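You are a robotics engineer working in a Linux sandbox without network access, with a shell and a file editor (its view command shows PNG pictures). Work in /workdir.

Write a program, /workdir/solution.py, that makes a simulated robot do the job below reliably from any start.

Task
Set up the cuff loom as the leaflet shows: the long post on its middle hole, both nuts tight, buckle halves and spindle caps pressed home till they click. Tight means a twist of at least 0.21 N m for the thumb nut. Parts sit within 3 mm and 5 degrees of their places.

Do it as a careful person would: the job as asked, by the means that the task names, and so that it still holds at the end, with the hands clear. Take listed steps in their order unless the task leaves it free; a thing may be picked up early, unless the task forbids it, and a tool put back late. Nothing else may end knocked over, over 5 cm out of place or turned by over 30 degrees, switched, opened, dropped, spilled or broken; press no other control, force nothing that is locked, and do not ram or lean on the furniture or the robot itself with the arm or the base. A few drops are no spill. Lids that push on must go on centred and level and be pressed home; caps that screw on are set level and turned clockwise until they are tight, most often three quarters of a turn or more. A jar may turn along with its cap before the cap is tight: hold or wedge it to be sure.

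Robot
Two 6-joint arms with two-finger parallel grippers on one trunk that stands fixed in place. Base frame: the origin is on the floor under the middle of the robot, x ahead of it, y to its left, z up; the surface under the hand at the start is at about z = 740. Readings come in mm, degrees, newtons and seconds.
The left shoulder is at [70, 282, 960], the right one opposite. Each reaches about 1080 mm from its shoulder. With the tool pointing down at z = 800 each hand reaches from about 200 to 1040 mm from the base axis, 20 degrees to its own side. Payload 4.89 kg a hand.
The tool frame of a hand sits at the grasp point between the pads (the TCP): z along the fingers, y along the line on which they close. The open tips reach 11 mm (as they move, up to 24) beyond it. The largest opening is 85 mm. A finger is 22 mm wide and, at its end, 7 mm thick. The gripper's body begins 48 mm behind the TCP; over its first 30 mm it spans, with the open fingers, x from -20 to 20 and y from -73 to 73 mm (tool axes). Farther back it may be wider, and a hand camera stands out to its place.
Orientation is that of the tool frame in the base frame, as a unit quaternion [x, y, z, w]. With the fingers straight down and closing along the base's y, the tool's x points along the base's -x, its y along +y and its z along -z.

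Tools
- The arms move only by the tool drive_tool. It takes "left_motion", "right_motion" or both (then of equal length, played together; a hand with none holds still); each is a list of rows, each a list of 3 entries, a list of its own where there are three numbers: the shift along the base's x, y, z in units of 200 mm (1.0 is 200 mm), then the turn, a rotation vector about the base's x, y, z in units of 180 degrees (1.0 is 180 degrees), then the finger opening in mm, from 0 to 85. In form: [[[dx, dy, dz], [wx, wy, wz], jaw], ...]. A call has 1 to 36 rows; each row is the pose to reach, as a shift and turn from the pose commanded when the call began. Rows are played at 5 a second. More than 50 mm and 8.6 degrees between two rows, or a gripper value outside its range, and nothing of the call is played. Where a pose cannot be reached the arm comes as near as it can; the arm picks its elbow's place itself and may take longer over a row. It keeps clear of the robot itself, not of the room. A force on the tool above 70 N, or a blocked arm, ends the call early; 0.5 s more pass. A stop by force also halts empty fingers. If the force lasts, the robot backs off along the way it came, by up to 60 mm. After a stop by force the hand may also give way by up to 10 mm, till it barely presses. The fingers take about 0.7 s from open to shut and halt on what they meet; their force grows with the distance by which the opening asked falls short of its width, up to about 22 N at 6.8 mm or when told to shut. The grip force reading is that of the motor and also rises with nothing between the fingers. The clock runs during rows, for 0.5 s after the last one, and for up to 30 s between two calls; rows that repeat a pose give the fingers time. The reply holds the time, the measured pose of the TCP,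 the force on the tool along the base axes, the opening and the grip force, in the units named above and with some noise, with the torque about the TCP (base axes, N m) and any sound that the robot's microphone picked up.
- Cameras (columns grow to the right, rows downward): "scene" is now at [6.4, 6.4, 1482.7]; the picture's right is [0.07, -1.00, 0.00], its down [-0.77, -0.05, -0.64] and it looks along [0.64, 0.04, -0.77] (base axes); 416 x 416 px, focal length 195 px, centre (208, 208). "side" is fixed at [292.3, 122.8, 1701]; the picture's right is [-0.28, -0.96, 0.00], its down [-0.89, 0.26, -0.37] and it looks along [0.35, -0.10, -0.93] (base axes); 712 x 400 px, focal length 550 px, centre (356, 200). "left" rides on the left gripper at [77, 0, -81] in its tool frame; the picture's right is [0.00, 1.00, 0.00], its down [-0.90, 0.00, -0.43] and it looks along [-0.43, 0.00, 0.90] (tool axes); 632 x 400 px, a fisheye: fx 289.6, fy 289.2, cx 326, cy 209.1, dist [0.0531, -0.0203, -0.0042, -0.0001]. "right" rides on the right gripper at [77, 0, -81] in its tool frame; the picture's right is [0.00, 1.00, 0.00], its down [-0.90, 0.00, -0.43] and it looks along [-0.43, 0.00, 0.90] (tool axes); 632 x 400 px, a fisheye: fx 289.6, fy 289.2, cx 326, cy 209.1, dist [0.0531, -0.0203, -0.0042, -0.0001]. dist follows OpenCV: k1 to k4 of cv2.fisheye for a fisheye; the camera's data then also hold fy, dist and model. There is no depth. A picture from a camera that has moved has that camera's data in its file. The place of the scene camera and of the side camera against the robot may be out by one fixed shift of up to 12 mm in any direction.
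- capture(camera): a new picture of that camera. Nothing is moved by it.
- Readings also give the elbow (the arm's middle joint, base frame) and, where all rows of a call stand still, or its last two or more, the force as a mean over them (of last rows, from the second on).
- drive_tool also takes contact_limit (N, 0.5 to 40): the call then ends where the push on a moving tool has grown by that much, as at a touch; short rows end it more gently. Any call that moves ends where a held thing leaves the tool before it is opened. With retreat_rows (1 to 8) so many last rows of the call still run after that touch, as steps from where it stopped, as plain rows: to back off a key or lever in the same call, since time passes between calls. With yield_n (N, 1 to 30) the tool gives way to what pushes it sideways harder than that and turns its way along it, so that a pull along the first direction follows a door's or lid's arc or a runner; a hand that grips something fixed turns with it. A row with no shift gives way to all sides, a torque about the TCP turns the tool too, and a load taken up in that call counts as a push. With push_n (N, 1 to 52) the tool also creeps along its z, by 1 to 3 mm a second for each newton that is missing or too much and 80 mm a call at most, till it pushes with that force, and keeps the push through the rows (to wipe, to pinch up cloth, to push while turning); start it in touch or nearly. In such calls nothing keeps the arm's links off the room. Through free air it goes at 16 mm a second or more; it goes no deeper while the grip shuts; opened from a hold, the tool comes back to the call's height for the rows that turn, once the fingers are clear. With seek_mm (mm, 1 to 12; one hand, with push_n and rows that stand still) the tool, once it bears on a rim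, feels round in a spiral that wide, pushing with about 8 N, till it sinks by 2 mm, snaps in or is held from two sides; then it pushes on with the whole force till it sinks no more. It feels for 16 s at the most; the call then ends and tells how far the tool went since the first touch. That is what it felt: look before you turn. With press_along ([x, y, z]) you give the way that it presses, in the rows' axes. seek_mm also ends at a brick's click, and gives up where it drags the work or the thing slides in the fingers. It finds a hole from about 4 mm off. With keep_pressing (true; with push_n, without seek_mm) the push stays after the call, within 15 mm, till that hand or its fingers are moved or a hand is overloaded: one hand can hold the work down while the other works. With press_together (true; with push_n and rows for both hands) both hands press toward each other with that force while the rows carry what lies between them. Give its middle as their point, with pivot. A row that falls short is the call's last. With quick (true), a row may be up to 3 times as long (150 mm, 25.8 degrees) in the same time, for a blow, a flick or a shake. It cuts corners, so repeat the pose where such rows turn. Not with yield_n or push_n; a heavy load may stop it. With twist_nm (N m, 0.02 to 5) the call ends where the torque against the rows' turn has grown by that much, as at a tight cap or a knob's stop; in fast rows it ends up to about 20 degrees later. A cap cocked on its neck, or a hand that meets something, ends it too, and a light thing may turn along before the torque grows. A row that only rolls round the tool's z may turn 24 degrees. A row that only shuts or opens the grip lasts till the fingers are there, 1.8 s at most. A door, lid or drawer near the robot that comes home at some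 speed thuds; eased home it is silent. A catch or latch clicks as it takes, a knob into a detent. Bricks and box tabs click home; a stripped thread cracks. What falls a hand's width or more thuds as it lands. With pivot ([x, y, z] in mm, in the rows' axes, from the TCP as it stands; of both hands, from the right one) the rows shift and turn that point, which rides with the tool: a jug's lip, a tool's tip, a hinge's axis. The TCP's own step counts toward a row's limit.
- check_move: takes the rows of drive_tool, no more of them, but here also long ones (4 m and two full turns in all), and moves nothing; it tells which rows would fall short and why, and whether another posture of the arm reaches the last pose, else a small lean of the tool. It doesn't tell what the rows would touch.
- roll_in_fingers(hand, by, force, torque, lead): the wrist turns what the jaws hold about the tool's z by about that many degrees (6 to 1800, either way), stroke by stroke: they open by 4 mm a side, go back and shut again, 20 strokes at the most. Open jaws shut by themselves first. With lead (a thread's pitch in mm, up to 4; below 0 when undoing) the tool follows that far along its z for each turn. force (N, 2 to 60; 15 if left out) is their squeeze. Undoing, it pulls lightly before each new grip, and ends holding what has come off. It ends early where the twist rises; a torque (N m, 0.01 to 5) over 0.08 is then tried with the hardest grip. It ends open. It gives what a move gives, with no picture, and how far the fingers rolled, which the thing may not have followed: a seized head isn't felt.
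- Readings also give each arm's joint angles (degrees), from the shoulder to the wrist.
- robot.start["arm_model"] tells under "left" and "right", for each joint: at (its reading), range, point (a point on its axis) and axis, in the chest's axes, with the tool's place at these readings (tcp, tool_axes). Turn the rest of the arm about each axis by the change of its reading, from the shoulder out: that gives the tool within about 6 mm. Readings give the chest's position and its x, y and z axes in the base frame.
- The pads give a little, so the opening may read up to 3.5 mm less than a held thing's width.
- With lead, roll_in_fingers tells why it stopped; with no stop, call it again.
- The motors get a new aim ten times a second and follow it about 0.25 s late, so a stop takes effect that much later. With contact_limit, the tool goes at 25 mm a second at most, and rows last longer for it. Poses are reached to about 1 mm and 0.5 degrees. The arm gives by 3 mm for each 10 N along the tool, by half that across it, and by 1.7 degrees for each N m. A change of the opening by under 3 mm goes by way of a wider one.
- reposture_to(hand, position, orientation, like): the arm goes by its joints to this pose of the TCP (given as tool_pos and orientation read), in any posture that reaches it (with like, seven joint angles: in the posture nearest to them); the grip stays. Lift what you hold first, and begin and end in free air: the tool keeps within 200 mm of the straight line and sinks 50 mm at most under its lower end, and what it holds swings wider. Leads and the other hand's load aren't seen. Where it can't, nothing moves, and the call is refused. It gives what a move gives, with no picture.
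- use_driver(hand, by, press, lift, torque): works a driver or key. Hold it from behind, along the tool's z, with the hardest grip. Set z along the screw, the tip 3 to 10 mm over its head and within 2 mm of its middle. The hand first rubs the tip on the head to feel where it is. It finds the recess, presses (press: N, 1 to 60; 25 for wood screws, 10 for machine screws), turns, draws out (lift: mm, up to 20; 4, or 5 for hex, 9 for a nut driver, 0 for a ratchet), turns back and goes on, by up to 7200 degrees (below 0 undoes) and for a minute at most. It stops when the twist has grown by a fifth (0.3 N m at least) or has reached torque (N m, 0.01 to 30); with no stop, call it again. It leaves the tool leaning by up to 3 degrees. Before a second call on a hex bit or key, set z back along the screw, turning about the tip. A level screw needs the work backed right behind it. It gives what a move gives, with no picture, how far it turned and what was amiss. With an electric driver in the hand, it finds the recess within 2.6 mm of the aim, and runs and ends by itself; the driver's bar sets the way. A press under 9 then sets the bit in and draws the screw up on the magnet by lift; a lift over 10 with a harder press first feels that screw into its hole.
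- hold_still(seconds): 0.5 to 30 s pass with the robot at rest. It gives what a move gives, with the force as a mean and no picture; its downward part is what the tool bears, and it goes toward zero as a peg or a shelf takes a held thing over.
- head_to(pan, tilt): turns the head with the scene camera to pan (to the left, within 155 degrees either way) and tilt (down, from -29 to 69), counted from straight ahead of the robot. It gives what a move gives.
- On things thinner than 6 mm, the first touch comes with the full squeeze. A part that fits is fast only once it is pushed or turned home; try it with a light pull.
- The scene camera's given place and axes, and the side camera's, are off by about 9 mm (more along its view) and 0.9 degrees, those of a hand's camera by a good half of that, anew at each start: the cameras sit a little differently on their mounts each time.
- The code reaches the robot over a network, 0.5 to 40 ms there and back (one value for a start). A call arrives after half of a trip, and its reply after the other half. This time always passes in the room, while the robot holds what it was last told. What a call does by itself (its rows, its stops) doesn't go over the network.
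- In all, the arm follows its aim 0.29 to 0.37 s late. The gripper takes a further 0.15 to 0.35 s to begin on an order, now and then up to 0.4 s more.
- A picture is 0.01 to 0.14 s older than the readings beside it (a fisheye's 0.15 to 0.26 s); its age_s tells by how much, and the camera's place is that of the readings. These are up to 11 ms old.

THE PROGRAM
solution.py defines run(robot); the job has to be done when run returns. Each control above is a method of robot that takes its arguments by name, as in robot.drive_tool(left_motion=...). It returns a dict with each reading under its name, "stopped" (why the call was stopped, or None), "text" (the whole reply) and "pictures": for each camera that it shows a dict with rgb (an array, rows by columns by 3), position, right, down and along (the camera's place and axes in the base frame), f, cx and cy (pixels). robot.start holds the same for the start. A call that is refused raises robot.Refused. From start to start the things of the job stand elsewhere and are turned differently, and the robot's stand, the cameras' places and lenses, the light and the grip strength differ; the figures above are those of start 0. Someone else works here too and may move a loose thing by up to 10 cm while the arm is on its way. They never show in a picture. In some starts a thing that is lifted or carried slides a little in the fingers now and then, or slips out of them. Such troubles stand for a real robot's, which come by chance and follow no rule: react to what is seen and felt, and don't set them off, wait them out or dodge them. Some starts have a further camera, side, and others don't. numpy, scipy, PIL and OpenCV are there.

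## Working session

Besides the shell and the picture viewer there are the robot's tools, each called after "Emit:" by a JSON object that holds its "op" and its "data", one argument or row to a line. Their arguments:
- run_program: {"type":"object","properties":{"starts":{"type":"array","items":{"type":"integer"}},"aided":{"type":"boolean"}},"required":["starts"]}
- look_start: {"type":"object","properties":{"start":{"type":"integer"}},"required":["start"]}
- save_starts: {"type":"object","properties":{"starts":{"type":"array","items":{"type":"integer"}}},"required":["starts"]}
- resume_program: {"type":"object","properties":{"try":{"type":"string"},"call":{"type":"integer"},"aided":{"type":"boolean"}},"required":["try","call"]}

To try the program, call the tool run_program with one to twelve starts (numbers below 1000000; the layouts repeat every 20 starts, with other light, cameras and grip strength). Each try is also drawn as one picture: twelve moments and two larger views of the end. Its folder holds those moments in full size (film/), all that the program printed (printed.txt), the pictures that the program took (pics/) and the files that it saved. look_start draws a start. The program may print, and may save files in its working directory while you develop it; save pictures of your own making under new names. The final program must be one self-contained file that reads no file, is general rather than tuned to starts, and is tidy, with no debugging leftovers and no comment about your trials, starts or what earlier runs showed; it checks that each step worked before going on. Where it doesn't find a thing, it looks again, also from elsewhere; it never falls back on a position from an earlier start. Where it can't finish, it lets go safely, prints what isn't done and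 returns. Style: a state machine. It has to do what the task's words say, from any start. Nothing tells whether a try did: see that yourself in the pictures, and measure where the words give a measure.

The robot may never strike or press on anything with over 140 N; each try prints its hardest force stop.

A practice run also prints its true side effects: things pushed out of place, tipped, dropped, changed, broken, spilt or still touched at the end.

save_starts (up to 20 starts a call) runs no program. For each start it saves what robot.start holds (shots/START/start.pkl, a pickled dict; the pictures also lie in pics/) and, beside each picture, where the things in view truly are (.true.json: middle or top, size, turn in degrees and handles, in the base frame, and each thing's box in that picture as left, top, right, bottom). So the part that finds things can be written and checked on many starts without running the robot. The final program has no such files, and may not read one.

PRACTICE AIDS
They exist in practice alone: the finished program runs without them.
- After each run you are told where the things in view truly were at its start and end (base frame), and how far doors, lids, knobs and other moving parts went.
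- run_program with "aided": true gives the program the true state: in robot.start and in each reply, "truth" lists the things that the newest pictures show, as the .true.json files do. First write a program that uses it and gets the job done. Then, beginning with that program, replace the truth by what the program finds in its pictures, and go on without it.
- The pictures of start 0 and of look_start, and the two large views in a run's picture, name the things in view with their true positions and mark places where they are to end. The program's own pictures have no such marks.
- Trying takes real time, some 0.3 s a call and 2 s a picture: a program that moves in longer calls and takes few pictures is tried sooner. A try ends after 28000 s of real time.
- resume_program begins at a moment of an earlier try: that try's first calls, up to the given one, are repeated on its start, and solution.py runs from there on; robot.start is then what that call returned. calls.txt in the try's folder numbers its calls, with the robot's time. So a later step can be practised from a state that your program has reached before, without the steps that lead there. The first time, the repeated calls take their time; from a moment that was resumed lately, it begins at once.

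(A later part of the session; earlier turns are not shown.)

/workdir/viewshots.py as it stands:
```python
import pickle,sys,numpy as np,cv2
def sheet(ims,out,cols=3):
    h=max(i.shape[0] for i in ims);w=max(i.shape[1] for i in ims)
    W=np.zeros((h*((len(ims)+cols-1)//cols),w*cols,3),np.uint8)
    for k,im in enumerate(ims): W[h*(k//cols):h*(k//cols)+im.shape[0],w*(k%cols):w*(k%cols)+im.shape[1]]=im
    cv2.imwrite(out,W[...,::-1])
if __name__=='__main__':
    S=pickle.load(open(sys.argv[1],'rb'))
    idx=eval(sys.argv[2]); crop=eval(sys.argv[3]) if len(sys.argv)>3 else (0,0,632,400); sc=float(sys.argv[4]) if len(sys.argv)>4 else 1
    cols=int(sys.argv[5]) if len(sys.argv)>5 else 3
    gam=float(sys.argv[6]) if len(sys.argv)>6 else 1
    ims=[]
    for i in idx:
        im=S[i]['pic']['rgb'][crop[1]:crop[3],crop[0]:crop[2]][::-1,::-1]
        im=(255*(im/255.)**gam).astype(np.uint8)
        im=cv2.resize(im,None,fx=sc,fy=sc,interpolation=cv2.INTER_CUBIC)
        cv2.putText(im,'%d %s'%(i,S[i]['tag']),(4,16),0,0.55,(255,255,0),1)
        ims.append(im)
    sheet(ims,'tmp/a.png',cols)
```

```bash
cd /workdir; cat src/h_work.py dev_tail.py rec.py off.py
```

```text
# ----------------------------------------------------------------------------- the state machine

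class Worker:
    """Each state is a method that returns the next one. A Fault leads to `recover`."""

    def __init__(self, robot):
        self.robot, self.arms = robot, [Arm(robot, "left"), Arm(robot, "right")]
        self.bench, self.jobs = Bench(self.arms), leaflet()
        self.first_views = [arm.view(robot.start) for arm in self.arms]
        self.job = self.part = self.in_hand = None
        self.arm, self.probe, self.faults = self.arms[0], 0, 0

    def run(self):
        state = self.survey
        while state:
            try:
                state = state()
            except (Fault, self.robot.Refused) as fault:
                print(f"{self.job.name if self.job else 'survey'}: {fault}")
                state = self.recover

    # What goes where, and how the hand takes it there.

    def home(self, job):
        """Where a job's part is to go."""
        return (job.base.thing.pose if job.base else self.bench.bed) @ job.place

    def cost(self, arm, tool, opening, points, swing=0.0):
        """How bad a tool pose is: for the arm, for things nearby, and for the camera far out."""
        gap = min(clearance(tool @ Pose(turn(angle * UP)), opening, points) for angle in {-swing, 0, swing})
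        outward = (1 + tool.R[0, 0]) * np.interp(tool.p[0], (550, 750), (0.2, 2))
        return arm.strain(tool, swing) + 30 * np.exp(-gap / 3) + outward

    def placings(self, arm, in_hand):
        """Tool poses that bring a part held so to its place, as (cost, pose)."""
        kind, home = self.job.kind, self.home(self.job)
        points = self.bench.obstacles(self.part)
        points = points[np.linalg.norm(points - home.p, axis=1) < 200]
        tools = [home @ Pose.flat(0, 0, 0, yaw) @ in_hand.inv()
                 for yaw in (range(0, 360, 10) if kind.is_round else (0,))]
        swing = SWING if kind is NUT else 0.0
        return [(self.cost(arm, tool, kind.opening, points, swing), tool) for tool in tools]

    def plan(self, part, arms):
        """The best way to take a part, as (cost, arm, grasp)."""
        kind, plans = part.kind, []
        points = self.bench.obstacles(part)
        points = points[np.linalg.norm(points - part.middle, axis=1) < 200]
        for arm in arms:
            placing = None
            for yaw in range(0, 360, 10) if kind.is_round else (180, 0):
                grasp = kind.grasp(yaw)
                if placing is None or not kind.is_round:
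                    placing = min(cost for cost, _ in self.placings(arm, grasp.inv()))
                blind = 3.0 * (kind.material == "blue" and yaw == 0)
                plans.append((self.cost(arm, part.pose @ grasp, kind.opening, points) + placing + blind,
                              arm, grasp))
        return min(plans, key=lambda plan: plan[0])

    def hover(self, tool, top):
        """The pose above a tool pose from which a thing with this top is seen well."""
        return pointing_down((*tool.p[:2], max(CLEAR + 25, top + 85)), tool.yaw)

    def carrying(self, tool):
        """The pose above a tool pose at which the held part clears everything."""
        lowest = (tool @ self.in_hand)(self.part.kind.shape.corners)[:, 2].min()
        return tool.shifted((CLEAR - lowest) * UP)

    # The states.

    def survey(self):
        views, self.first_views = self.first_views, []
        self.bench.survey(views)
        return self.choose

    def choose(self):
        self.job = next((job for job in self.jobs if not job.thing), None)
        self.part, self.probe = None, 0
        if not self.job:
            return self.finish
        parts = [thing for thing in self.bench.loose if thing.kind is self.job.kind]
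        if not parts:
            return self.search
        self.part = min(parts, key=lambda part: self.plan(part, self.arms)[0])
        return self.locate

    def locate(self):
        """Looks at the part from close above."""
        part, kind = self.part, self.part.kind
        cost, self.arm, grasp = self.plan(part, self.arms)
        if np.isinf(cost):
            raise Fault("neither hand reaches both the part and its place")
        self.bench.use(self.arm)
        self.arm.travel(self.hover(part.pose @ grasp, part.pose.p[2] + kind.height), jaw=kind.opening + 12)
        view, others = self.arm.view(), self.bench.bodies(part)
        pose = part.pose if kind is SPINDLE else centred(view, kind, part.pose, others)
        merit, pose = settle([view], kind, pose, others)
        if merit < (0.4 if kind is SPINDLE else 0.68):
            print(f"{self.job.name}: the part isn't where it was")
            return self.search
        part.pose = pose
        return self.pick

    def search(self):
        """Looks for a missing part, first round its last place, then all over the table."""
        bench, kind, last = self.bench, self.job.kind, self.part
        self.job.faults += 1
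        if self.job.faults > 8:
            return self.finish
        if last in bench.loose:
            bench.loose.remove(last)
        views = []
        if last:
            for yaw in (150, 210):
                self.arm.travel(pointing_down((min(last.middle[0], 760) + 20, last.middle[1], 950), yaw), jaw=85)
                views.append(self.arm.view())
        else:
            views = bench.overview()
        bench.loose += bench.pick_out(views, [(kind,)], 0.66)
        return self.choose

    def pick(self):
        arm, part, kind = self.arm, self.part, self.part.kind
        tool = part.pose @ self.plan(part, [arm])[2]
        arm.move(Pose(tool.R, (*tool.p[:2], arm.aim.p[2])), jaw=kind.opening)
        if arm.move(tool, step=3.5, contact_limit=4):
            raise Fault("the fingers met something on their way to the part")
        arm.grip(0)
        if not kind.width - 4.5 < arm.width < kind.width + 2:
            raise Fault(f"the fingers closed to {arm.width:.0f} mm, not on the part")
        arm.held_width = arm.width
        seen = arm.pose.inv() @ part.pose
        grasp = kind.grasp(round(seen.yaw / 180) * 180 if not kind.is_round else seen.yaw).inv()
        self.in_hand = Pose(grasp.R, (seen.p[0], 0, seen.p[2]))
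        self.bench.loose.remove(part)
        arm.rise(self.carrying(arm.aim).p[2])
        return self.aim

    def aim(self):
        """Carries the part beside its place, and measures both it and the place."""
        arm, job, bench = self.arm, self.job, self.bench
        tool = min(self.placings(arm, self.in_hand), key=lambda placing: placing[0])[1]
        back = 60 if job.kind.material == "blue" else 45 if job.kind.is_round else 0
        arm.travel(self.carrying(tool.shifted(-back * tool.R[:, 0])))
        view = arm.view()
        merit, pose = settle([view], job.kind, arm.pose @ self.in_hand, (), (2, 0.3, 0.7, 0.3, 2, 0.3),
                             frame=arm.pose @ Pose(p=(0, 0, 12)))
        self.in_hand, self.part.pose = arm.pose.inv() @ pose, pose
        if not bench.check_bed([view], [self.part.body]):
            raise Fault("the bed isn't where it was")
        if job.base:
            self.measure(view, job.base.thing, [self.part.body])
        return self.insert

    def measure(self, view, thing, others=()):
        """Measures a mounted part within the play that it has. Gives the merit."""
        if thing.kind is SPINDLE:
            spread, frame = (0.2, 0.2, 0, 1.5, 1.5, 0), Pose(p=thing.pose([0, 0, 7]))
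        else:
            spread, frame = (1, 1, 0, 0, 0, 1), None
        merit, thing.pose = settle([view], thing.kind, thing.pose, [*self.bench.bodies(thing), *others],
                                   spread, frame=frame)
        return merit

    def insert(self):
        """Brings the part home by feel."""
        arm, job = self.arm, self.job
        home = self.home(job)
        tool = min(self.placings(arm, self.in_hand), key=lambda placing: abs(wrap(placing[1].yaw - arm.aim.yaw)))[1]
        way = home.R @ job.way
        across = home.R[:, 1], np.cross(way, home.R[:, 1])
        mouth = tool.shifted(PROBES[self.probe] @ across - job.entry * way)
        ready = mouth.shifted(-9 * way)
        arm.move(Pose(ready.R, (*ready.p[:2], arm.aim.p[2])))
        if not arm.move(ready, step=5, contact_limit=4):
            for gap in (6.5, 4.5, 2.5):
                arm.move(mouth.shifted(-gap * way), step=1.5)
            arm.move((mouth.shifted(3 * way), 1), (tool.shifted(-3 * way), 2.5), (tool.shifted(4 * way), 1.2),
                     contact_limit=job.force)
            if job.kind in (NUT, SPINDLE) and (tool.p - arm.pose.p) @ way > 4:
                arm.drive([(arm.aim, 0)], push_n=9, seek_mm=4)
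        short, snapped = (tool.p - arm.pose.p) @ way, "snap" in arm.text
        if abs(short) < (3 if snapped or job.kind is NUT else 2) and snapped == job.snaps:
            return self.fasten if job.kind is NUT else self.release
        print(f"{job.name}: stopped {short:.1f} mm short of its place")
        arm.move(arm.aim.shifted(-max(job.entry + 6 - short, 3) * way), step=5)
        arm.rise(self.carrying(arm.aim).p[2])
        self.probe += 1
        if self.probe == len(PROBES):
            raise Fault("it doesn't go on")
        return self.aim

    def fasten(self):
        """Runs the nut down stroke by stroke, then twists it tight."""
        arm, arm.held_width = self.arm, None
        yaw, stud, z = arm.aim.yaw, arm.aim.p[:2], arm.aim.p[2]
        lowest = TABLE + BED_TOP + FOOT + NUT.grasp(0).p[2]
        arm.move(pointing_down(arm.aim.p, yaw - SWING), twist=23)
        arm.grip(38)
        for _ in range(16):
            first, last = (pointing_down((*stud, z), yaw + side * SWING) for side in (1, -1))
            arm.move(first, jaw=38, twist=23, rest=0)
            stroke = [(first, 26), *arm.line(first, last, 26, twist=23), (last, 26), (last, 38)]
            back = [*arm.line(last, first, 38, twist=23), (first, 38)]
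            z = max(z - 0.94, lowest)
            if arm.drive(stroke + back + stroke + back + stroke, twist_nm=0.12):
                arm.grip(38)
                arm.move(pointing_down((*stud, z), yaw + SWING), twist=23)
                arm.read(self.robot.roll_in_fingers(hand=arm.side, by=80, lead=1.25, torque=TIGHT))
                arm.jaw = arm.width
                if "torque asked" in (arm.stopped or ""):
                    arm.grip(NUT.opening)
                    arm.move(pointing_down((*stud, z), yaw), twist=23)
                    return self.release
        raise Fault("the nut doesn't get tight")

    def release(self):
        arm, job, part = self.arm, self.job, self.part
        arm.unload()
        arm.grip(job.kind.opening)
        part.pose, self.in_hand = self.home(job), None
        if job.kind is NUT:
            part.pose = part.pose.shifted((BED_TOP + FOOT - job.place.p[2]) * UP)
        top = part.pose.p[2] + job.kind.height
        arm.move((arm.aim.shifted(30 * UP), 10), self.hover(arm.aim, top), rest=2)
        return self.check

    def check(self):
        """Looks whether the part has stayed in its place."""
        part, view = self.part, self.arm.view()
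        before = part.pose
        merit = self.measure(view, part)
        if merit < (0.4 if part.kind is SPINDLE else 0.55) or np.linalg.norm(part.pose.p - before.p) > 2.5:
            print(f"{self.job.name}: it isn't in its place")
            return self.search
        self.job.thing = part
        self.bench.mounted.append(part)
        print(f"{self.job.name}: done")
        return self.choose

    def recover(self):
        """Gets the hand free after a fault."""
        arm = self.arm
        self.faults += 1
        if self.faults > 6:
            return None
        if not self.job:
            return self.survey
        arm.read(self.robot.hold_still(seconds=0.5))
        if self.in_hand and arm.held_width and arm.width > arm.held_width - 5:
            return None
        if self.in_hand:
            self.part.pose, self.in_hand = arm.pose @ self.in_hand, None
        arm.grip(self.job.kind.opening)
        arm.rise(CLEAR + 25)
        return self.search

    def finish(self):
        for arm in self.arms:
            arm.park()
        for job in self.jobs:
            if not job.thing:
                print(f"not done: {job.name}")


def run(robot):
    Worker(robot).run()


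# ---- development harness (not part of the final program)
import pickle as _pk, time as _tm, traceback as _tb
np.set_printoptions(suppress=True, precision=2, linewidth=220)
_LOG = open('log.txt', 'w'); _REC = []; _NOW = {'t': 0, 'truth': None, 'n': 0, 'pic': 0}
_NAME = {'red buckle tongue': 'buckle tongue', 'red buckle socket': 'buckle socket', 'bobbin spindle': 'spindle'}
_STD = ('time_s', 'left_', 'right_', 'chest', 'head pan', 'left joints', 'right joints')
def _log(*a):
    _LOG.write(' '.join(str(x) for x in a) + '\n'); _LOG.flush()
_print = print
def print(*a):
    _print('t%.0f' % _NOW['t'], *a); _log('PRINT', *a)
class _Proxy:
    def __init__(s, r):
        s._r = r; s.start = r.start; s.Refused = r.Refused
        _REC.append(('start', {}, {k: v for k, v in r.start.items()}))
    def __getattr__(s, name):
        f = getattr(s._r, name)
        def call(**kw):
            o = f(**kw); _NOW['n'] += 1
            _REC.append((name, kw, {k: v for k, v in o.items() if k != 'pictures' or name == 'capture'}))
            if o.get('truth') is not None and name == 'capture':
                t = o['truth']; _NOW['truth'] = t['things'] if isinstance(t, dict) else t
            if name == 'capture':
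                _NOW['pic'] += 1; _log('   #%d capture pic %d' % (_NOW['n'], _NOW['pic'])); return o
            _NOW['t'] = o.get('time_s', _NOW['t'])
            h = kw.get('hand') or ('left' if 'left_motion' in kw else 'right' if 'right_motion' in kw else _W[0].arm.side)
            if h + '_tool_pos' in o:
                P = Pose(Rotation.from_quat(o[h + '_orientation']).as_matrix(), o[h + '_tool_pos'])
                _log('   #%d %s%s t%.0f' % (_NOW['n'], h[0], '' if name == 'drive_tool' else ' ' + name, _NOW['t']), P.p, 'yaw %.1f tilt %.1f' % (P.yaw, 180 - P.tilt), 'F', np.round(o[h + '_force'], 1), 'Tz', o[h + '_ft_torque'][2], 'w', o[h + '_width'], 'j6', o[h + '_joint angles'][-1],
                     {k: v for k, v in kw.items() if 'motion' not in k} or '', *['| ' + l[:150] for l in o['text'].split('\n') if not l.startswith(_STD)])
            return o
        return call
_W = []
def _pose(P): return '%s yaw %.1f tilt %.1f' % (P.p, P.yaw, P.tilt)
def _truth(kind, mid):
    c = [t for t in _NOW['truth'] or [] if _NAME.get(t['name'], t['name']) == kind.name]
    if not c: return ''
    t = min(c, key=lambda t: np.linalg.norm(mid - t['centre']))
    return 'truth-est %s tilt %s' % (t['centre'] - mid, t['tilt'])
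def _wrap_state(name):
    f = getattr(Worker, name)
    def g(self, *a):
        _log('STATE', name, self.job.name if self.job else '', 't%.0f' % _NOW['t']); r = f(self, *a)
        if name in ('pick', 'aim') and self.in_hand: _log('     in_hand', self.in_hand.p, 'lean', turn_vector(np.diag([1., -1, -1]) @ self.in_hand.R)[:2] if 0 else self.in_hand.R[:2, 2] * 57.3)
        if name == 'survey':
            _log('     mounts', [a.mount.values for a in self.arms], 'bed', _pose(self.bench.bed))
            for t in self.bench.loose: _log('     ', t.kind.name, _pose(t.pose))
        return r
    g.__name__ = name; setattr(Worker, name, g)
for _n in 'survey choose locate search pick aim insert fasten release check recover finish inspect stand_up put_down'.split():
    if hasattr(Worker, _n): _wrap_state(_n)
_settle, _fit = settle, fit
import sys as _sys
def settle(views, kind, pose, *a, **k):
    m, p = _settle(views, kind, pose, *a, **k); who = _sys._getframe(1).f_code.co_name
    if who not in ('candidates', 'calibrate', '<listcomp>', '<genexpr>'):
        _log('     settle', who, kind.name, 'merit %.2f' % m, _pose(p), 'moved', p(kind.shape.middle) - pose(kind.shape.middle), _truth(kind, p(kind.shape.middle)))
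    return m, p
def fit(views, shape, pose, *a, **k):
    p, s = _fit(views, shape, pose, *a, **k)
    if shape is BED: _log('     bed share %.2f' % s, _pose(p), 'moved', p.p - pose.p)
    return p, s
_cands = candidates
def candidates(views, kinds, *a, **k):
    r = _cands(views, kinds, *a, **k)
    _log('     candidates', *['%s %.2f %s t%.0f;' % (t.kind.name, m, np.round(t.middle), t.pose.tilt) for m, t in r[:4]]); return r
_run = run
def run(robot):
    t0 = _tm.time(); p = _Proxy(robot)
    try:
        _W.append(Worker(p)); _W[0].run()
    except Exception:
        _print(_tb.format_exc()); _log(_tb.format_exc())
    _print('real %.0f s, sim %.0f s, calls %d, pics %d' % (_tm.time() - t0, _NOW['t'], _NOW['n'], _NOW['pic']))
    _pk.dump(_REC, open('rec.pkl', 'wb'))
from core import *
import pickle,glob
np.set_printoptions(suppress=True,precision=2,linewidth=220)
def load(run): return pickle.load(open(glob.glob(f'/workdir/runs/{run}*/rec.pkl')[0],'rb'))
def pose(o,h): return Pose(Rotation.from_quat(o[h+'_orientation']).as_matrix(),o[h+'_tool_pos'])
def views(R,mounts=None):
    mounts=mounts or {h:Unknown(MOUNT,MOUNT_SPREAD,MOUNT) for h in('left','right')}
    V={};last=R[0][2]
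    for h in('left','right'): V[h]=View(last['pictures'][h],pose(last,h),last[h+'_width'],mounts[h])
    k=0
    for n,(name,kw,o) in enumerate(R):
        if name=='capture':
            h=kw['camera'];k+=1;V[k]=View(o['pictures'][h],pose(last,h),last[h+'_width'],mounts[h]);V[k].side=h
            t=o.get('truth');V[k].truth=t['things'] if isinstance(t,dict) else t
        elif 'left_tool_pos' in o: last=o
    return V,mounts
def logged_mounts(run):
    import re
    l=[l for l in open(glob.glob(f'/workdir/runs/{run}*/log.txt')[0]) if 'mounts' in l][-1]
    a=[np.array([float(x) for x in m.split(',')]) for m in re.findall(r'array\(\[(.*?)\]\)',l)]
    M={}
    for h,v in zip(('left','right'),a): M[h]=Unknown(MOUNT,MOUNT_SPREAD,MOUNT);M[h].move(v)
    return M
from viewshots import sheet
def draw(v,bodies=(),crop=None,sc=1,reach=2,text=''):
    im=cv2.resize(v.rgb,None,fx=sc,fy=sc,interpolation=cv2.INTER_CUBIC) if sc!=1 else v.rgb.copy()
    for s,p in bodies:
        e=Edges(v,s,p,reach,[b for b in bodies if b[1] is not p])
        for q,w in zip(v.project(p(e.points)),e.weight): cv2.circle(im,tuple(int(round(x)) for x in (q+0.5)*sc-0.5),1 if sc>1 else 0,(0,255,0) if w>0 else (255,0,255),-1)
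    if crop is not None:
        c=v.project(np.array(crop[0],float));r=crop[1];x0=int(np.clip(c[0]-r,0,632-2*r));y0=int(np.clip(c[1]-r,0,400-2*r))
        im=im[int(y0*sc):int((y0+2*r)*sc),int(x0*sc):int((x0+2*r)*sc)]
    im=np.ascontiguousarray(im[::-1,::-1]);cv2.putText(im,str(text),(4,16),0,0.55,(255,255,0),1)
    return im
from core import *
import core,pickle,glob,time
from viewshots import sheet
np.set_printoptions(suppress=True,precision=2,linewidth=200)
def load(path):
    S=pickle.load(open(path,'rb'));err={h:Unknown(MOUNT,MOUNT_SPREAD,MOUNT) for h in('left','right')};V=[];T={}
    for s in S:
        h=s['cam'];r=s['read']
        v=View(s['pic'],Pose(Rotation.from_quat(r[h+'_orientation']).as_matrix(),r[h+'_tool_pos']),r[h+'_width'],err[h]);v.tag=s['tag'];v.side=h
        tr=s['truth'] or [];tr=tr['things'] if isinstance(tr,dict) else tr
        v.truth=tr
        for t in tr:T[(t['name'],tuple(t['centre']))]=t
        V.append(v)
    return V,list(T.values()),err
RUNS=sorted(glob.glob('/workdir/runs/016_*/shots.pkl'))
KN={k.name:k for k in (SHORT_POST,LONG_POST,NUT,TONGUE,SOCKET,SPINDLE,ORANGE,GREEN,CAP)}
def gold(p):
    V,T,err=load(p);g=pickle.load(open(p+'.gold','rb'))
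    for h in err: err[h].move(g['m'][h])
    return V,[Thing(KN[n],Pose(R,q)) for n,R,q in g['things']],Pose(*g['bed']),err
```

View /workdir/start0/pics/000_side.png

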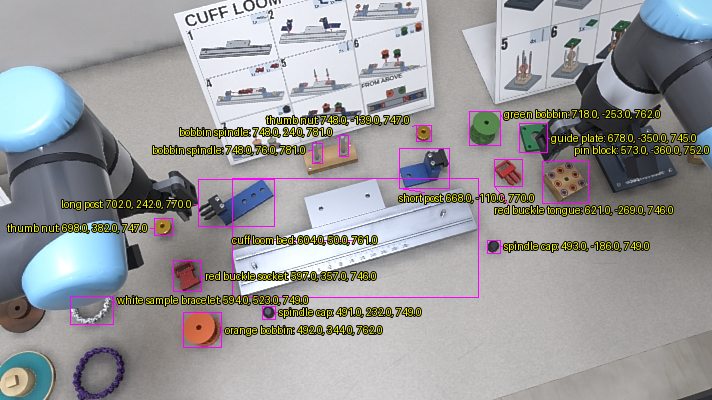

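```bash
cd /workdir; ls runs; ls runs/017_start41; sed -n 1,200p runs/017_start41/log.txt | cut -c1-220 | tail -n 110
```

```text
002_start17
003_start0
004_start0
005_start0
006_start0
007_start0
008_start0
009_start0
010_start0
011_start0
012_start0
013_start0
014_start0
015_start0
016_start21
016_start22
016_start23
016_start26
016_start29
016_start37
017_start40
017_start41
017_start42
017_start43
calls.txt
film
film.png
log.txt
pics
printed.txt
rec.pkl
solution.py
   #41 l t131 [434.6 221.2 883. ] yaw 101.6 tilt 0.3 F [ 0.8  0.4 -0.5] Tz 0.01 w 55.9 j6 -68.8 
   #42 l t132 [434.6 221.2 883. ] yaw 101.6 tilt 0.3 F [-0.8  0.1 -0.8] Tz 0.0 w 55.9 j6 -68.8 
STATE search short post t132
   #43 l t135 [451.2 237.  950.1] yaw 150.0 tilt 0.3 F [ 0.6 -1.  -0.3] Tz 0.01 w 84.6 j6 -23.1 
   #44 capture pic 13
   #45 l t139 [451.7 237.  950.3] yaw -150.0 tilt 0.3 F [ 0.3 -0.2  0.7] Tz 0.01 w 84.6 j6 37.0 
   #46 capture pic 14
     candidates short post 0.55 [449. 171. 771.] t0;
STATE choose short post t139
STATE search short post t139
   #47 l t146 [ 599.2  150.2 1029.5] yaw 89.8 tilt 0.0 F [ 0.6 -0.2  0.3] Tz 0.02 w 84.6 j6 -76.4 
   #48 capture pic 15
   #49 l t150 [ 600.2  439.7 1029.9] yaw 90.3 tilt 0.1 F [ 0.  -0.1  0.8] Tz 0.0 w 84.6 j6 -106.1 
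   #50 capture pic 16
   #51 l t155 [ 430.   540.1 1000.3] yaw 179.7 tilt 0.4 F [-0.5  0.1  0. ] Tz 0.0 w 84.6 j6 -38.7 
   #52 r t160 [ 601.  -150.1 1030. ] yaw -90.0 tilt 0.1 F [-0.6  0.3  0.1] Tz 0.02 w 85.4 j6 -76.3 
   #53 capture pic 17
   #54 r t163 [ 599.6 -439.6 1029.7] yaw -90.0 tilt 0.1 F [ 0.7 -0.3 -0.2] Tz -0.02 w 85.4 j6 -106.5 
   #55 capture pic 18
     candidates short post 0.46 [419. 195. 771.] t0; short post 0.33 [424. 153. 771.] t0; short post 0.30 [423. 242. 771.] t0;
STATE choose short post t163
STATE search short post t163
   #56 r t171 [ 429.1 -539.5  999.7] yaw -179.9 tilt 0.3 F [-0.4 -0.2  0.2] Tz 0.0 w 85.4 j6 -38.4 
   #57 l t176 [ 599.7  149.3 1029.1] yaw 90.2 tilt 0.2 F [-0.1 -0.7 -0.3] Tz -0.02 w 84.6 j6 -76.0 
   #58 capture pic 19
   #59 l t179 [ 600.8  440.8 1031.4] yaw 90.2 tilt 0.2 F [-0.7 -0.5  0.7] Tz -0.01 w 84.6 j6 -106.4 
   #60 capture pic 20
   #61 l t184 [429.8 539.2 999.6] yaw 179.9 tilt 0.5 F [ 0.3 -0.5 -0.4] Tz 0.02 w 84.6 j6 -38.4 
   #62 r t189 [ 601.2 -149.8 1030.4] yaw -90.1 tilt 0.3 F [ 0.1 -0.3  0. ] Tz 0.03 w 85.4 j6 -76.0 
   #63 capture pic 21
   #64 r t193 [ 599.4 -441.1 1029.6] yaw -90.2 tilt 0.3 F [-0.1  0.5 -0.5] Tz -0.01 w 85.4 j6 -106.6 
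   #65 capture pic 22
     candidates short post 0.46 [418. 194. 771.] t0; short post 0.33 [425. 152. 771.] t0; short post 0.29 [422. 243. 771.] t0;
STATE choose short post t193
STATE search short post t193
   #66 r t200 [ 429.6 -539.8  999.6] yaw -179.7 tilt 0.4 F [0.2 0.8 0. ] Tz -0.01 w 85.4 j6 -38.2 
   #67 l t205 [ 599.2  150.4 1029.2] yaw 89.7 tilt 0.5 F [-0.4  0.  -0.7] Tz -0.01 w 84.6 j6 -76.4 
   #68 capture pic 23
   #69 l t209 [ 600.3  439.7 1031.4] yaw 90.0 tilt 0.2 F [-0.1  0.   0. ] Tz 0.03 w 84.6 j6 -106.5 
   #70 capture pic 24
   #71 l t213 [429.7 540.2 999.4] yaw -179.8 tilt 0.5 F [-0.2  1.   0. ] Tz -0.01 w 84.6 j6 -38.3 
   #72 r t218 [ 599.7 -149.9 1029.7] yaw -90.1 tilt 0.2 F [-0.2  0.1  0.1] Tz 0.0 w 85.4 j6 -76.2 
   #73 capture pic 25
   #74 r t222 [ 601.1 -440.2 1030.4] yaw -90.1 tilt 0.2 F [-0.3 -1.1 -0.2] Tz 0.02 w 85.4 j6 -106.5 
   #75 capture pic 26
     candidates short post 0.44 [425. 194. 771.] t0; short post 0.21 [425. 246. 771.] t0;
STATE choose short post t222
STATE search short post t222
   #76 r t230 [ 430.2 -540.4 1000.2] yaw 179.8 tilt 0.3 F [ 0.4 -0.2 -0.1] Tz -0.03 w 85.4 j6 -38.0 
   #77 l t235 [ 599.5  150.5 1029.5] yaw 89.8 tilt 0.3 F [-0.4  0.2 -0.6] Tz 0.02 w 84.6 j6 -76.4 
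   #78 capture pic 27
   #79 l t238 [ 600.9  440.7 1030.8] yaw 90.1 tilt 0.0 F [0.  0.2 0. ] Tz 0.01 w 84.6 j6 -106.5 
   #80 capture pic 28
   #81 l t243 [429.6 539.  999.3] yaw 179.9 tilt 0.3 F [0.4 0.5 0.2] Tz -0.02 w 84.6 j6 -38.2 
   #82 r t248 [ 598.1 -149.8 1031. ] yaw -89.8 tilt 0.2 F [-0.1 -0.9 -1. ] Tz 0.02 w 85.4 j6 -76.3 
   #83 capture pic 29
   #84 r t251 [ 601.2 -440.1 1029.4] yaw -89.8 tilt 0.2 F [0.  0.1 1.2] Tz 0.0 w 85.4 j6 -106.5 
   #85 capture pic 30
     candidates short post 0.44 [425. 193. 771.] t0; short post 0.34 [424. 153. 771.] t0; short post 0.30 [423. 242. 771.] t0;
STATE choose short post t251
STATE search short post t251
   #86 r t259 [ 429.9 -540.3  999.9] yaw 179.8 tilt 0.2 F [ 0.1  0.8 -0.4] Tz 0.01 w 85.4 j6 -38.1 
   #87 l t264 [ 601.2  149.8 1029.3] yaw 90.2 tilt 0.4 F [ 0.  -0.5  0.3] Tz 0.02 w 84.6 j6 -75.9 
   #88 capture pic 31
   #89 l t268 [ 599.5  439.7 1030.8] yaw 90.2 tilt 0.3 F [ 0.1 -0.3 -0.4] Tz -0.04 w 84.6 j6 -106.3 
   #90 capture pic 32
   #91 l t272 [429.7 540.4 999.9] yaw -180.0 tilt 0.3 F [0.2 0.  0.4] Tz -0.01 w 84.6 j6 -38.3 
   #92 r t277 [ 598.8 -150.5 1030.8] yaw -89.9 tilt 0.3 F [0.7 0.  0.3] Tz 0.01 w 85.4 j6 -76.4 
   #93 capture pic 33
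   #94 r t281 [ 601.6 -438.8 1029.7] yaw -89.8 tilt 0.1 F [-1.1 -0.7 -0.7] Tz 0.0 w 85.4 j6 -106.4 
   #95 capture pic 34
     candidates short post 0.43 [424. 193. 771.] t0; short post 0.30 [423. 242. 771.] t0;
STATE choose short post t281
STATE search short post t281
   #96 r t288 [ 429.4 -539.3 1000. ] yaw 179.8 tilt 0.3 F [0.4 0.3 0.1] Tz -0.03 w 85.4 j6 -38.1 
   #97 l t293 [ 599.5  150.8 1029.6] yaw 89.8 tilt 0.4 F [-0.5  0.2  0.3] Tz -0.02 w 84.6 j6 -76.5 
   #98 capture pic 35
   #99 l t297 [ 600.9  439.  1029.8] yaw 90.1 tilt 0.1 F [-0.2  0.2 -0.7] Tz 0.0 w 84.6 j6 -106.3 
   #100 capture pic 36
   #101 l t302 [ 430.5  540.  1001.1] yaw 180.0 tilt 0.1 F [-0.4  0.   0.2] Tz 0.0 w 84.6 j6 -38.2 
   #102 r t307 [ 600.1 -151.2 1029.7] yaw -89.8 tilt 0.3 F [ 0.6 -0.2  0.3] Tz 0.03 w 85.4 j6 -76.5 
   #103 capture pic 37
   #104 r t310 [ 599.5 -439.1 1030.7] yaw -90.2 tilt 0.2 F [-0.5 -0.8 -0.1] Tz -0.01 w 85.4 j6 -106.3 
   #105 capture pic 38
     candidates short post 0.44 [425. 194. 771.] t0; short post 0.33 [424. 235. 771.] t0;
STATE choose short post t310
STATE search short post t310
   #106 r t318 [ 430.7 -540.1  999.5] yaw -180.0 tilt 0.3 F [ 0.4 -0.1 -0.3] Tz -0.03 w 85.4 j6 -38.1 
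   #107 l t323 [ 600.8  149.6 1029.5] yaw 90.2 tilt 0.4 F [ 0.1 -0.7  0.5] Tz 0.02 w 84.6 j6 -76.0 
   #108 capture pic 39
   #109 l t326 [ 597.9  440.2 1029.5] yaw 90.0 tilt 0.4 F [ 0.4 -0.7  0.2] Tz 0.0 w 84.6 j6 -106.7 
   #110 capture pic 40
   #111 l t331 [ 431.   540.  1000.3] yaw 179.7 tilt 0.5 F [-0.5 -0.8  0. ] Tz 0.01 w 84.6 j6 -38.2 
   #112 r t336 [ 600.  -150.4 1029.8] yaw -89.8 tilt 0.3 F [-0.3 -0.2 -0.3] Tz 0.03 w 85.4 j6 -76.6 
   #113 capture pic 41
   #114 r t339 [ 600.2 -440.  1030.3] yaw -90.1 tilt 0.2 F [ 0.8  0.7 -0.7] Tz -0.03 w 85.4 j6 -106.4 
   #115 capture pic 42
     candidates short post 0.43 [425. 193. 771.] t0; short post 0.33 [424. 234. 771.] t0; short post 0.33 [426. 152. 771.] t0;
STATE choose short post t339
STATE search short post t339
STATE finish short post t339
   #116 r t347 [ 430.2 -540.1 1000.2] yaw 179.9 tilt 0.4 F [ 0.  -0.5  0.1] Tz 0.01 w 85.4 j6 -38.2 
PRINT not done: short post
PRINT not done: long post
PRINT not done: nut of the short post
PRINT not done: nut of the long post
PRINT not done: buckle tongue
PRINT not done: buckle socket
PRINT not done: spindle of the orange bobbin
PRINT not done: spindle of the green bobbin
```

```bash
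cd /workdir; sed -n 1,92p runs/017_start41/log.txt | cut -c1-260
```

```text
STATE survey  t0
   #1 r t4 [ 429.6 -540.5  999.6] yaw -179.9 tilt 0.1 F [ 0.7 -0.6  0.6] Tz 0.0 w 85.4 j6 -38.4 
   #2 l t9 [ 600.3  150.2 1030. ] yaw 90.2 tilt 0.1 F [-0.3  0.1  0.3] Tz -0.02 w 85.3 j6 -76.2 
   #3 capture pic 1
   #4 l t12 [ 599.9  440.2 1029.8] yaw 90.2 tilt 0.1 F [-0.7  0.7  0.6] Tz 0.0 w 85.3 j6 -106.3 
   #5 capture pic 2
   #6 l t17 [429.8 540.2 999.5] yaw 179.7 tilt 0.4 F [-0.7 -0.1 -0.5] Tz -0.01 w 85.3 j6 -38.7 
   #7 r t22 [ 600.7 -150.7 1031.1] yaw -90.1 tilt 0.2 F [ 0.4 -0.1  0.7] Tz -0.04 w 85.4 j6 -76.2 
   #8 capture pic 3
   #9 r t25 [ 599.6 -438.3 1028.7] yaw -90.1 tilt 0.0 F [ 0.1  1.2 -0.2] Tz 0.01 w 85.4 j6 -106.2 
   #10 capture pic 4
     candidates long post 0.86 [680. 270. 771.] t0; short post 0.78 [664. -39. 771.] t0;
     candidates orange bobbin 0.98 [691. 407. 762.] t0;
     candidates green bobbin 0.96 [ 646. -198.  762.] t0;
     candidates buckle socket 0.91 [415. 385. 746.] t0; buckle tongue 0.88 [ 499. -199.  746.] t0;
   #11 r t32 [ 557.9 -199.1  930.4] yaw -179.8 tilt 0.3 F [0.3 0.7 0.1] Tz -0.03 w 85.4 j6 9.6 
   #12 capture pic 5
   #13 r t36 [ 503.4 -214.6  859.4] yaw 104.8 tilt 0.3 F [0.  0.4 0.1] Tz -0.01 w 85.4 j6 84.2 
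   #14 capture pic 6
   #15 r t42 [ 502.7 -185.6  861.3] yaw -105.0 tilt 0.3 F [ 0.3  0.5 -0.2] Tz 0.01 w 85.4 j6 -62.5 
   #16 capture pic 7
   #17 r t47 [ 430.7 -539.6  999.7] yaw 179.9 tilt 0.4 F [0.1 1.1 0.1] Tz -0.05 w 85.4 j6 -38.0 
   #18 l t52 [740.4 268.2 929.7] yaw -179.8 tilt 0.3 F [-0.6  1.  -0.1] Tz 0.03 w 85.3 j6 1.8 
   #19 capture pic 8
   #20 l t56 [684.2 256.1 860.7] yaw 105.0 tilt 0.1 F [0.3 1.  0. ] Tz 0.02 w 85.3 j6 -72.3 
   #21 capture pic 9
   #22 l t62 [683.  284.5 859.5] yaw -105.1 tilt 0.1 F [ 0.9 -0.1  0.4] Tz -0.01 w 85.3 j6 75.0 
   #23 capture pic 10
     candidates long post 0.87 [683. 274. 771.] t0; short post 0.84 [659. -36. 771.] t0;
     candidates orange bobbin 0.97 [693. 406. 762.] t0;
     candidates green bobbin 0.93 [ 642. -192.  762.] t0;
     candidates buckle tongue 0.88 [ 499. -193.  746.] t0; buckle socket 0.84 [421. 384. 746.] t0;
     candidates thumb nut 0.88 [620. 449. 748.] t0; thumb nut 0.74 [ 436. -224.  748.] t0; thumb nut 0.54 [ 647. -384.  748.] t0;
     candidates spindle cap 0.90 [ 750. -112.  749.] t0; spindle cap 0.88 [651.  65. 749.] t0; spindle cap 0.65 [ 487. -191.  749.] t0; spindle cap 0.59 [716. 402. 749.] t0;
     bed share 0.80 [463.52  82.09 740.  ] yaw -78.2 tilt 0.0 moved [-0.48  0.09  0.  ]
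     bed share 0.67 [463.58  82.34 740.  ] yaw 101.8 tilt 0.0 moved [-0.42  0.34  0.  ]
     candidates spindle block 0.83 [ 530. -603.  748.] t0; spindle block 0.78 [698.  99. 748.] t0; spindle block 0.69 [ 653. -496.  748.] t0; spindle block 0.44 [ 516. -326.  748.] t0;
     settle find_spindles spindle merit 0.70 [ 550.34 -614.89  744.  ] yaw 151.6 tilt 0.0 moved [-2.76 -0.    0.  ] truth-est [147.66 688.89  -0.5 ] tilt 0
     settle find_spindles spindle merit 0.44 [ 506.88 -590.    744.  ] yaw 151.6 tilt 0.0 moved [-0.47  0.16  0.  ] truth-est [191.12 664.    -0.5 ] tilt 0
     settle find_spindles spindle merit 0.85 [697.56  73.8  744.  ] yaw 90.0 tilt 0.0 moved [-0.32  0.49  0.  ] truth-est [ 0.44  0.2  -0.5 ] tilt 0
     settle find_spindles spindle merit 0.86 [697.63 125.8  744.  ] yaw 90.0 tilt 0.0 moved [-0.26  0.49  0.  ] truth-est [ 0.37  0.2  -0.5 ] tilt 0
     settle find_spindles spindle merit 0.36 [ 653.25 -521.55  744.  ] yaw 89.8 tilt 0.0 moved [0.43 0.29 0.  ] truth-est [ 44.75 595.55  -0.5 ] tilt 0
     settle find_spindles spindle merit 0.31 [ 652.98 -469.86  744.  ] yaw 89.8 tilt 0.0 moved [-0.03 -0.02  0.  ] truth-est [ 45.02 543.86  -0.5 ] tilt 0
     settle find_spindles spindle merit 0.32 [ 509.9  -350.16  744.  ] yaw 75.9 tilt 0.0 moved [-0.17  0.64  0.  ] truth-est [188.1  424.16  -0.5 ] tilt 0
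     settle find_spindles spindle merit 0.41 [ 522.53 -300.64  744.  ] yaw 75.9 tilt 0.0 moved [-0.23 -0.27  0.  ] truth-est [175.47 374.64  -0.5 ] tilt 0
     settle find_spindles spindle merit 0.29 [1027.13 -339.24  744.  ] yaw 59.6 tilt 0.0 moved [-0.18  0.48  0.  ] truth-est [-329.13  413.24   -0.5 ] tilt 0
     settle find_spindles spindle merit 0.37 [1053.98 -295.32  744.  ] yaw 59.6 tilt 0.0 moved [ 0.39 -0.46  0.  ] truth-est [-355.98  369.32   -0.5 ] tilt 0
     mounts [array([-1.79, -0.49,  9.68, -0.21,  0.3 ,  0.24]), array([ 2.05,  0.22, 11.33, -0.46,  0.12,  0.04])] bed [463.52  82.09 740.  ] yaw -78.2 tilt 0.0
      long post [700.12 299.3  740.  ] yaw 55.6 tilt 0.0
      short post [660.11 -52.78 740.  ] yaw -86.9 tilt 0.0
      orange bobbin [692.91 405.87 740.  ] yaw 0.0 tilt 0.0
      green bobbin [ 642.39 -191.48  740.  ] yaw 0.0 tilt 0.0
      buckle tongue [ 498.53 -192.59  740.  ] yaw 170.8 tilt 0.0
      buckle socket [403.44 369.17 740.  ] yaw -139.0 tilt 0.0
      thumb nut [620.45 448.59 740.  ] yaw 0.0 tilt 0.0
      thumb nut [ 436.05 -223.99  740.  ] yaw 0.0 tilt 0.0
      spindle cap [ 750.   -112.14  740.  ] yaw 0.0 tilt 0.0
      spindle cap [651.21  64.98 740.  ] yaw 0.0 tilt 0.0
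      spindle [697.56  73.8  744.  ] yaw 90.0 tilt 0.0
      spindle [697.63 125.8  744.  ] yaw 90.0 tilt 0.0
STATE choose  t62
STATE locate short post t62
   #24 l t98 [660.1 -52.6 886.4] yaw 93.3 tilt 0.1 F [ 0.   0.2 -1.2] Tz 0.06 w 68.2 j6 -58.7 
   #25 capture pic 11
     settle locate short post merit 0.92 [660.45 -52.47 740.  ] yaw -86.9 tilt 0.0 moved [ 0.27 -1.89  0.  ] truth-est [ 0.46 -0.03 -0.55] tilt 90
STATE pick short post t98
   #26 l t100 [661.  -52.6 886.5] yaw 92.8 tilt 0.1 F [-0.7  0.   1.2] Tz -0.03 w 56.2 j6 -59.2 
   #27 l t107 [660.  -52.8 782. ] yaw 93.3 tilt 0.3 F [-0.8  0.5 -0.1] Tz 0.01 w 56.2 j6 -58.7 {'contact_limit': 4}
   #28 l t109 [659.9 -52.8 782.1] yaw 93.3 tilt 0.1 F [ 0.4  0.3 -0.7] Tz 0.03 w 39.7 j6 -58.7 
   #29 l t111 [660.  -53.  881.7] yaw 93.3 tilt 0.3 F [ 0.1  0.1 -0.9] Tz -0.03 w 39.7 j6 -58.7 
     in_hand [ 0.35  0.   42.1 ] lean [0. 0.]
STATE aim short post t111
   #30 l t114 [447.  161.1 881.7] yaw 101.6 tilt 0.3 F [ 0.4 -1.  -2. ] Tz -0.04 w 39.7 j6 -61.3 
   #31 capture pic 12
     settle aim short post merit 0.94 [447.33 160.28 839.34] yaw -78.4 tilt 0.4 moved [ 0.18 -1.   -0.33] truth-est [0.16 1.38 0.21] tilt 90
     bed share 0.79 [463.47  82.08 740.  ] yaw -78.3 tilt 0.0 moved [-0.05 -0.01  0.  ]
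     in_hand [-0.79 -0.02 42.36] lean [ 0.24 -0.03]
STATE insert short post t114
   #32 l t116 [434.1 221.2 883.1] yaw 102.1 tilt 0.4 F [ 0.5  0.3 -0.6] Tz 0.01 w 39.7 j6 -68.2 
   #33 l t119 [435.2 220.8 833.3] yaw 101.6 tilt 0.5 F [ 0.6 -0.1 -1.7] Tz 0.02 w 39.7 j6 -68.6 {'contact_limit': 4}
   #34 l t120 [435.3 220.7 830.5] yaw 101.6 tilt 0.4 F [ 0.5  0.5 -1. ] Tz 0.01 w 39.7 j6 -69.0 
   #35 l t121 [434.4 220.4 829.1] yaw 101.6 tilt 0.5 F [-0.1  0.1 -1.4] Tz 0.01 w 39.7 j6 -68.6 
   #36 l t123 [435.  221.5 827. ] yaw 102.1 tilt 0.5 F [ 0.6  0.3 -1.3] Tz 0.03 w 39.7 j6 -68.2 
   #37 l t124 [434.4 221.1 823.5] yaw 101.4 tilt 0.5 F [0.3 0.6 0. ] Tz -0.04 w 39.7 j6 -68.7 {'contact_limit': 4} | stopped in row 6 (left hand): the force on the tool changed by as much as was asked; the commanded pose now lies on the row's line, as far alon
PRINT short post: stopped 23.1 mm short of its place
   #38 l t126 [434.6 221.2 830.3] yaw 101.6 tilt 0.3 F [ 0.7  0.4 -1.2] Tz -0.04 w 39.7 j6 -68.8 
   #39 l t128 [434.6 221.2 883. ] yaw 101.6 tilt 0.3 F [-0.1 -0.2  0.1] Tz -0.02 w 0.0 j6 -68.8  | stopped in row 4 (left hand): the held thing left the tool; the commanded pose is now the measured one
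PRINT short post: the part slipped out of the fingers
STATE recover short post t128
   #40 l hold_still t129 [434.6 221.2 883. ] yaw 101.6 tilt 0.3 F [-0.2  1.  -0.3] Tz 0.0 w 0.0 j6 -68.8 {'seconds': 0.5}
   #41 l t131 [434.6 221.2 883. ] yaw 101.6 tilt 0.3 F [ 0.8  0.4 -0.5] Tz 0.01 w 55.9 j6 -68.8 
   #42 l t132 [434.6 221.2 883. ] yaw 101.6 tilt 0.3 F [-0.8  0.1 -0.8] Tz 0.0 w 55.9 j6 -68.8 
```

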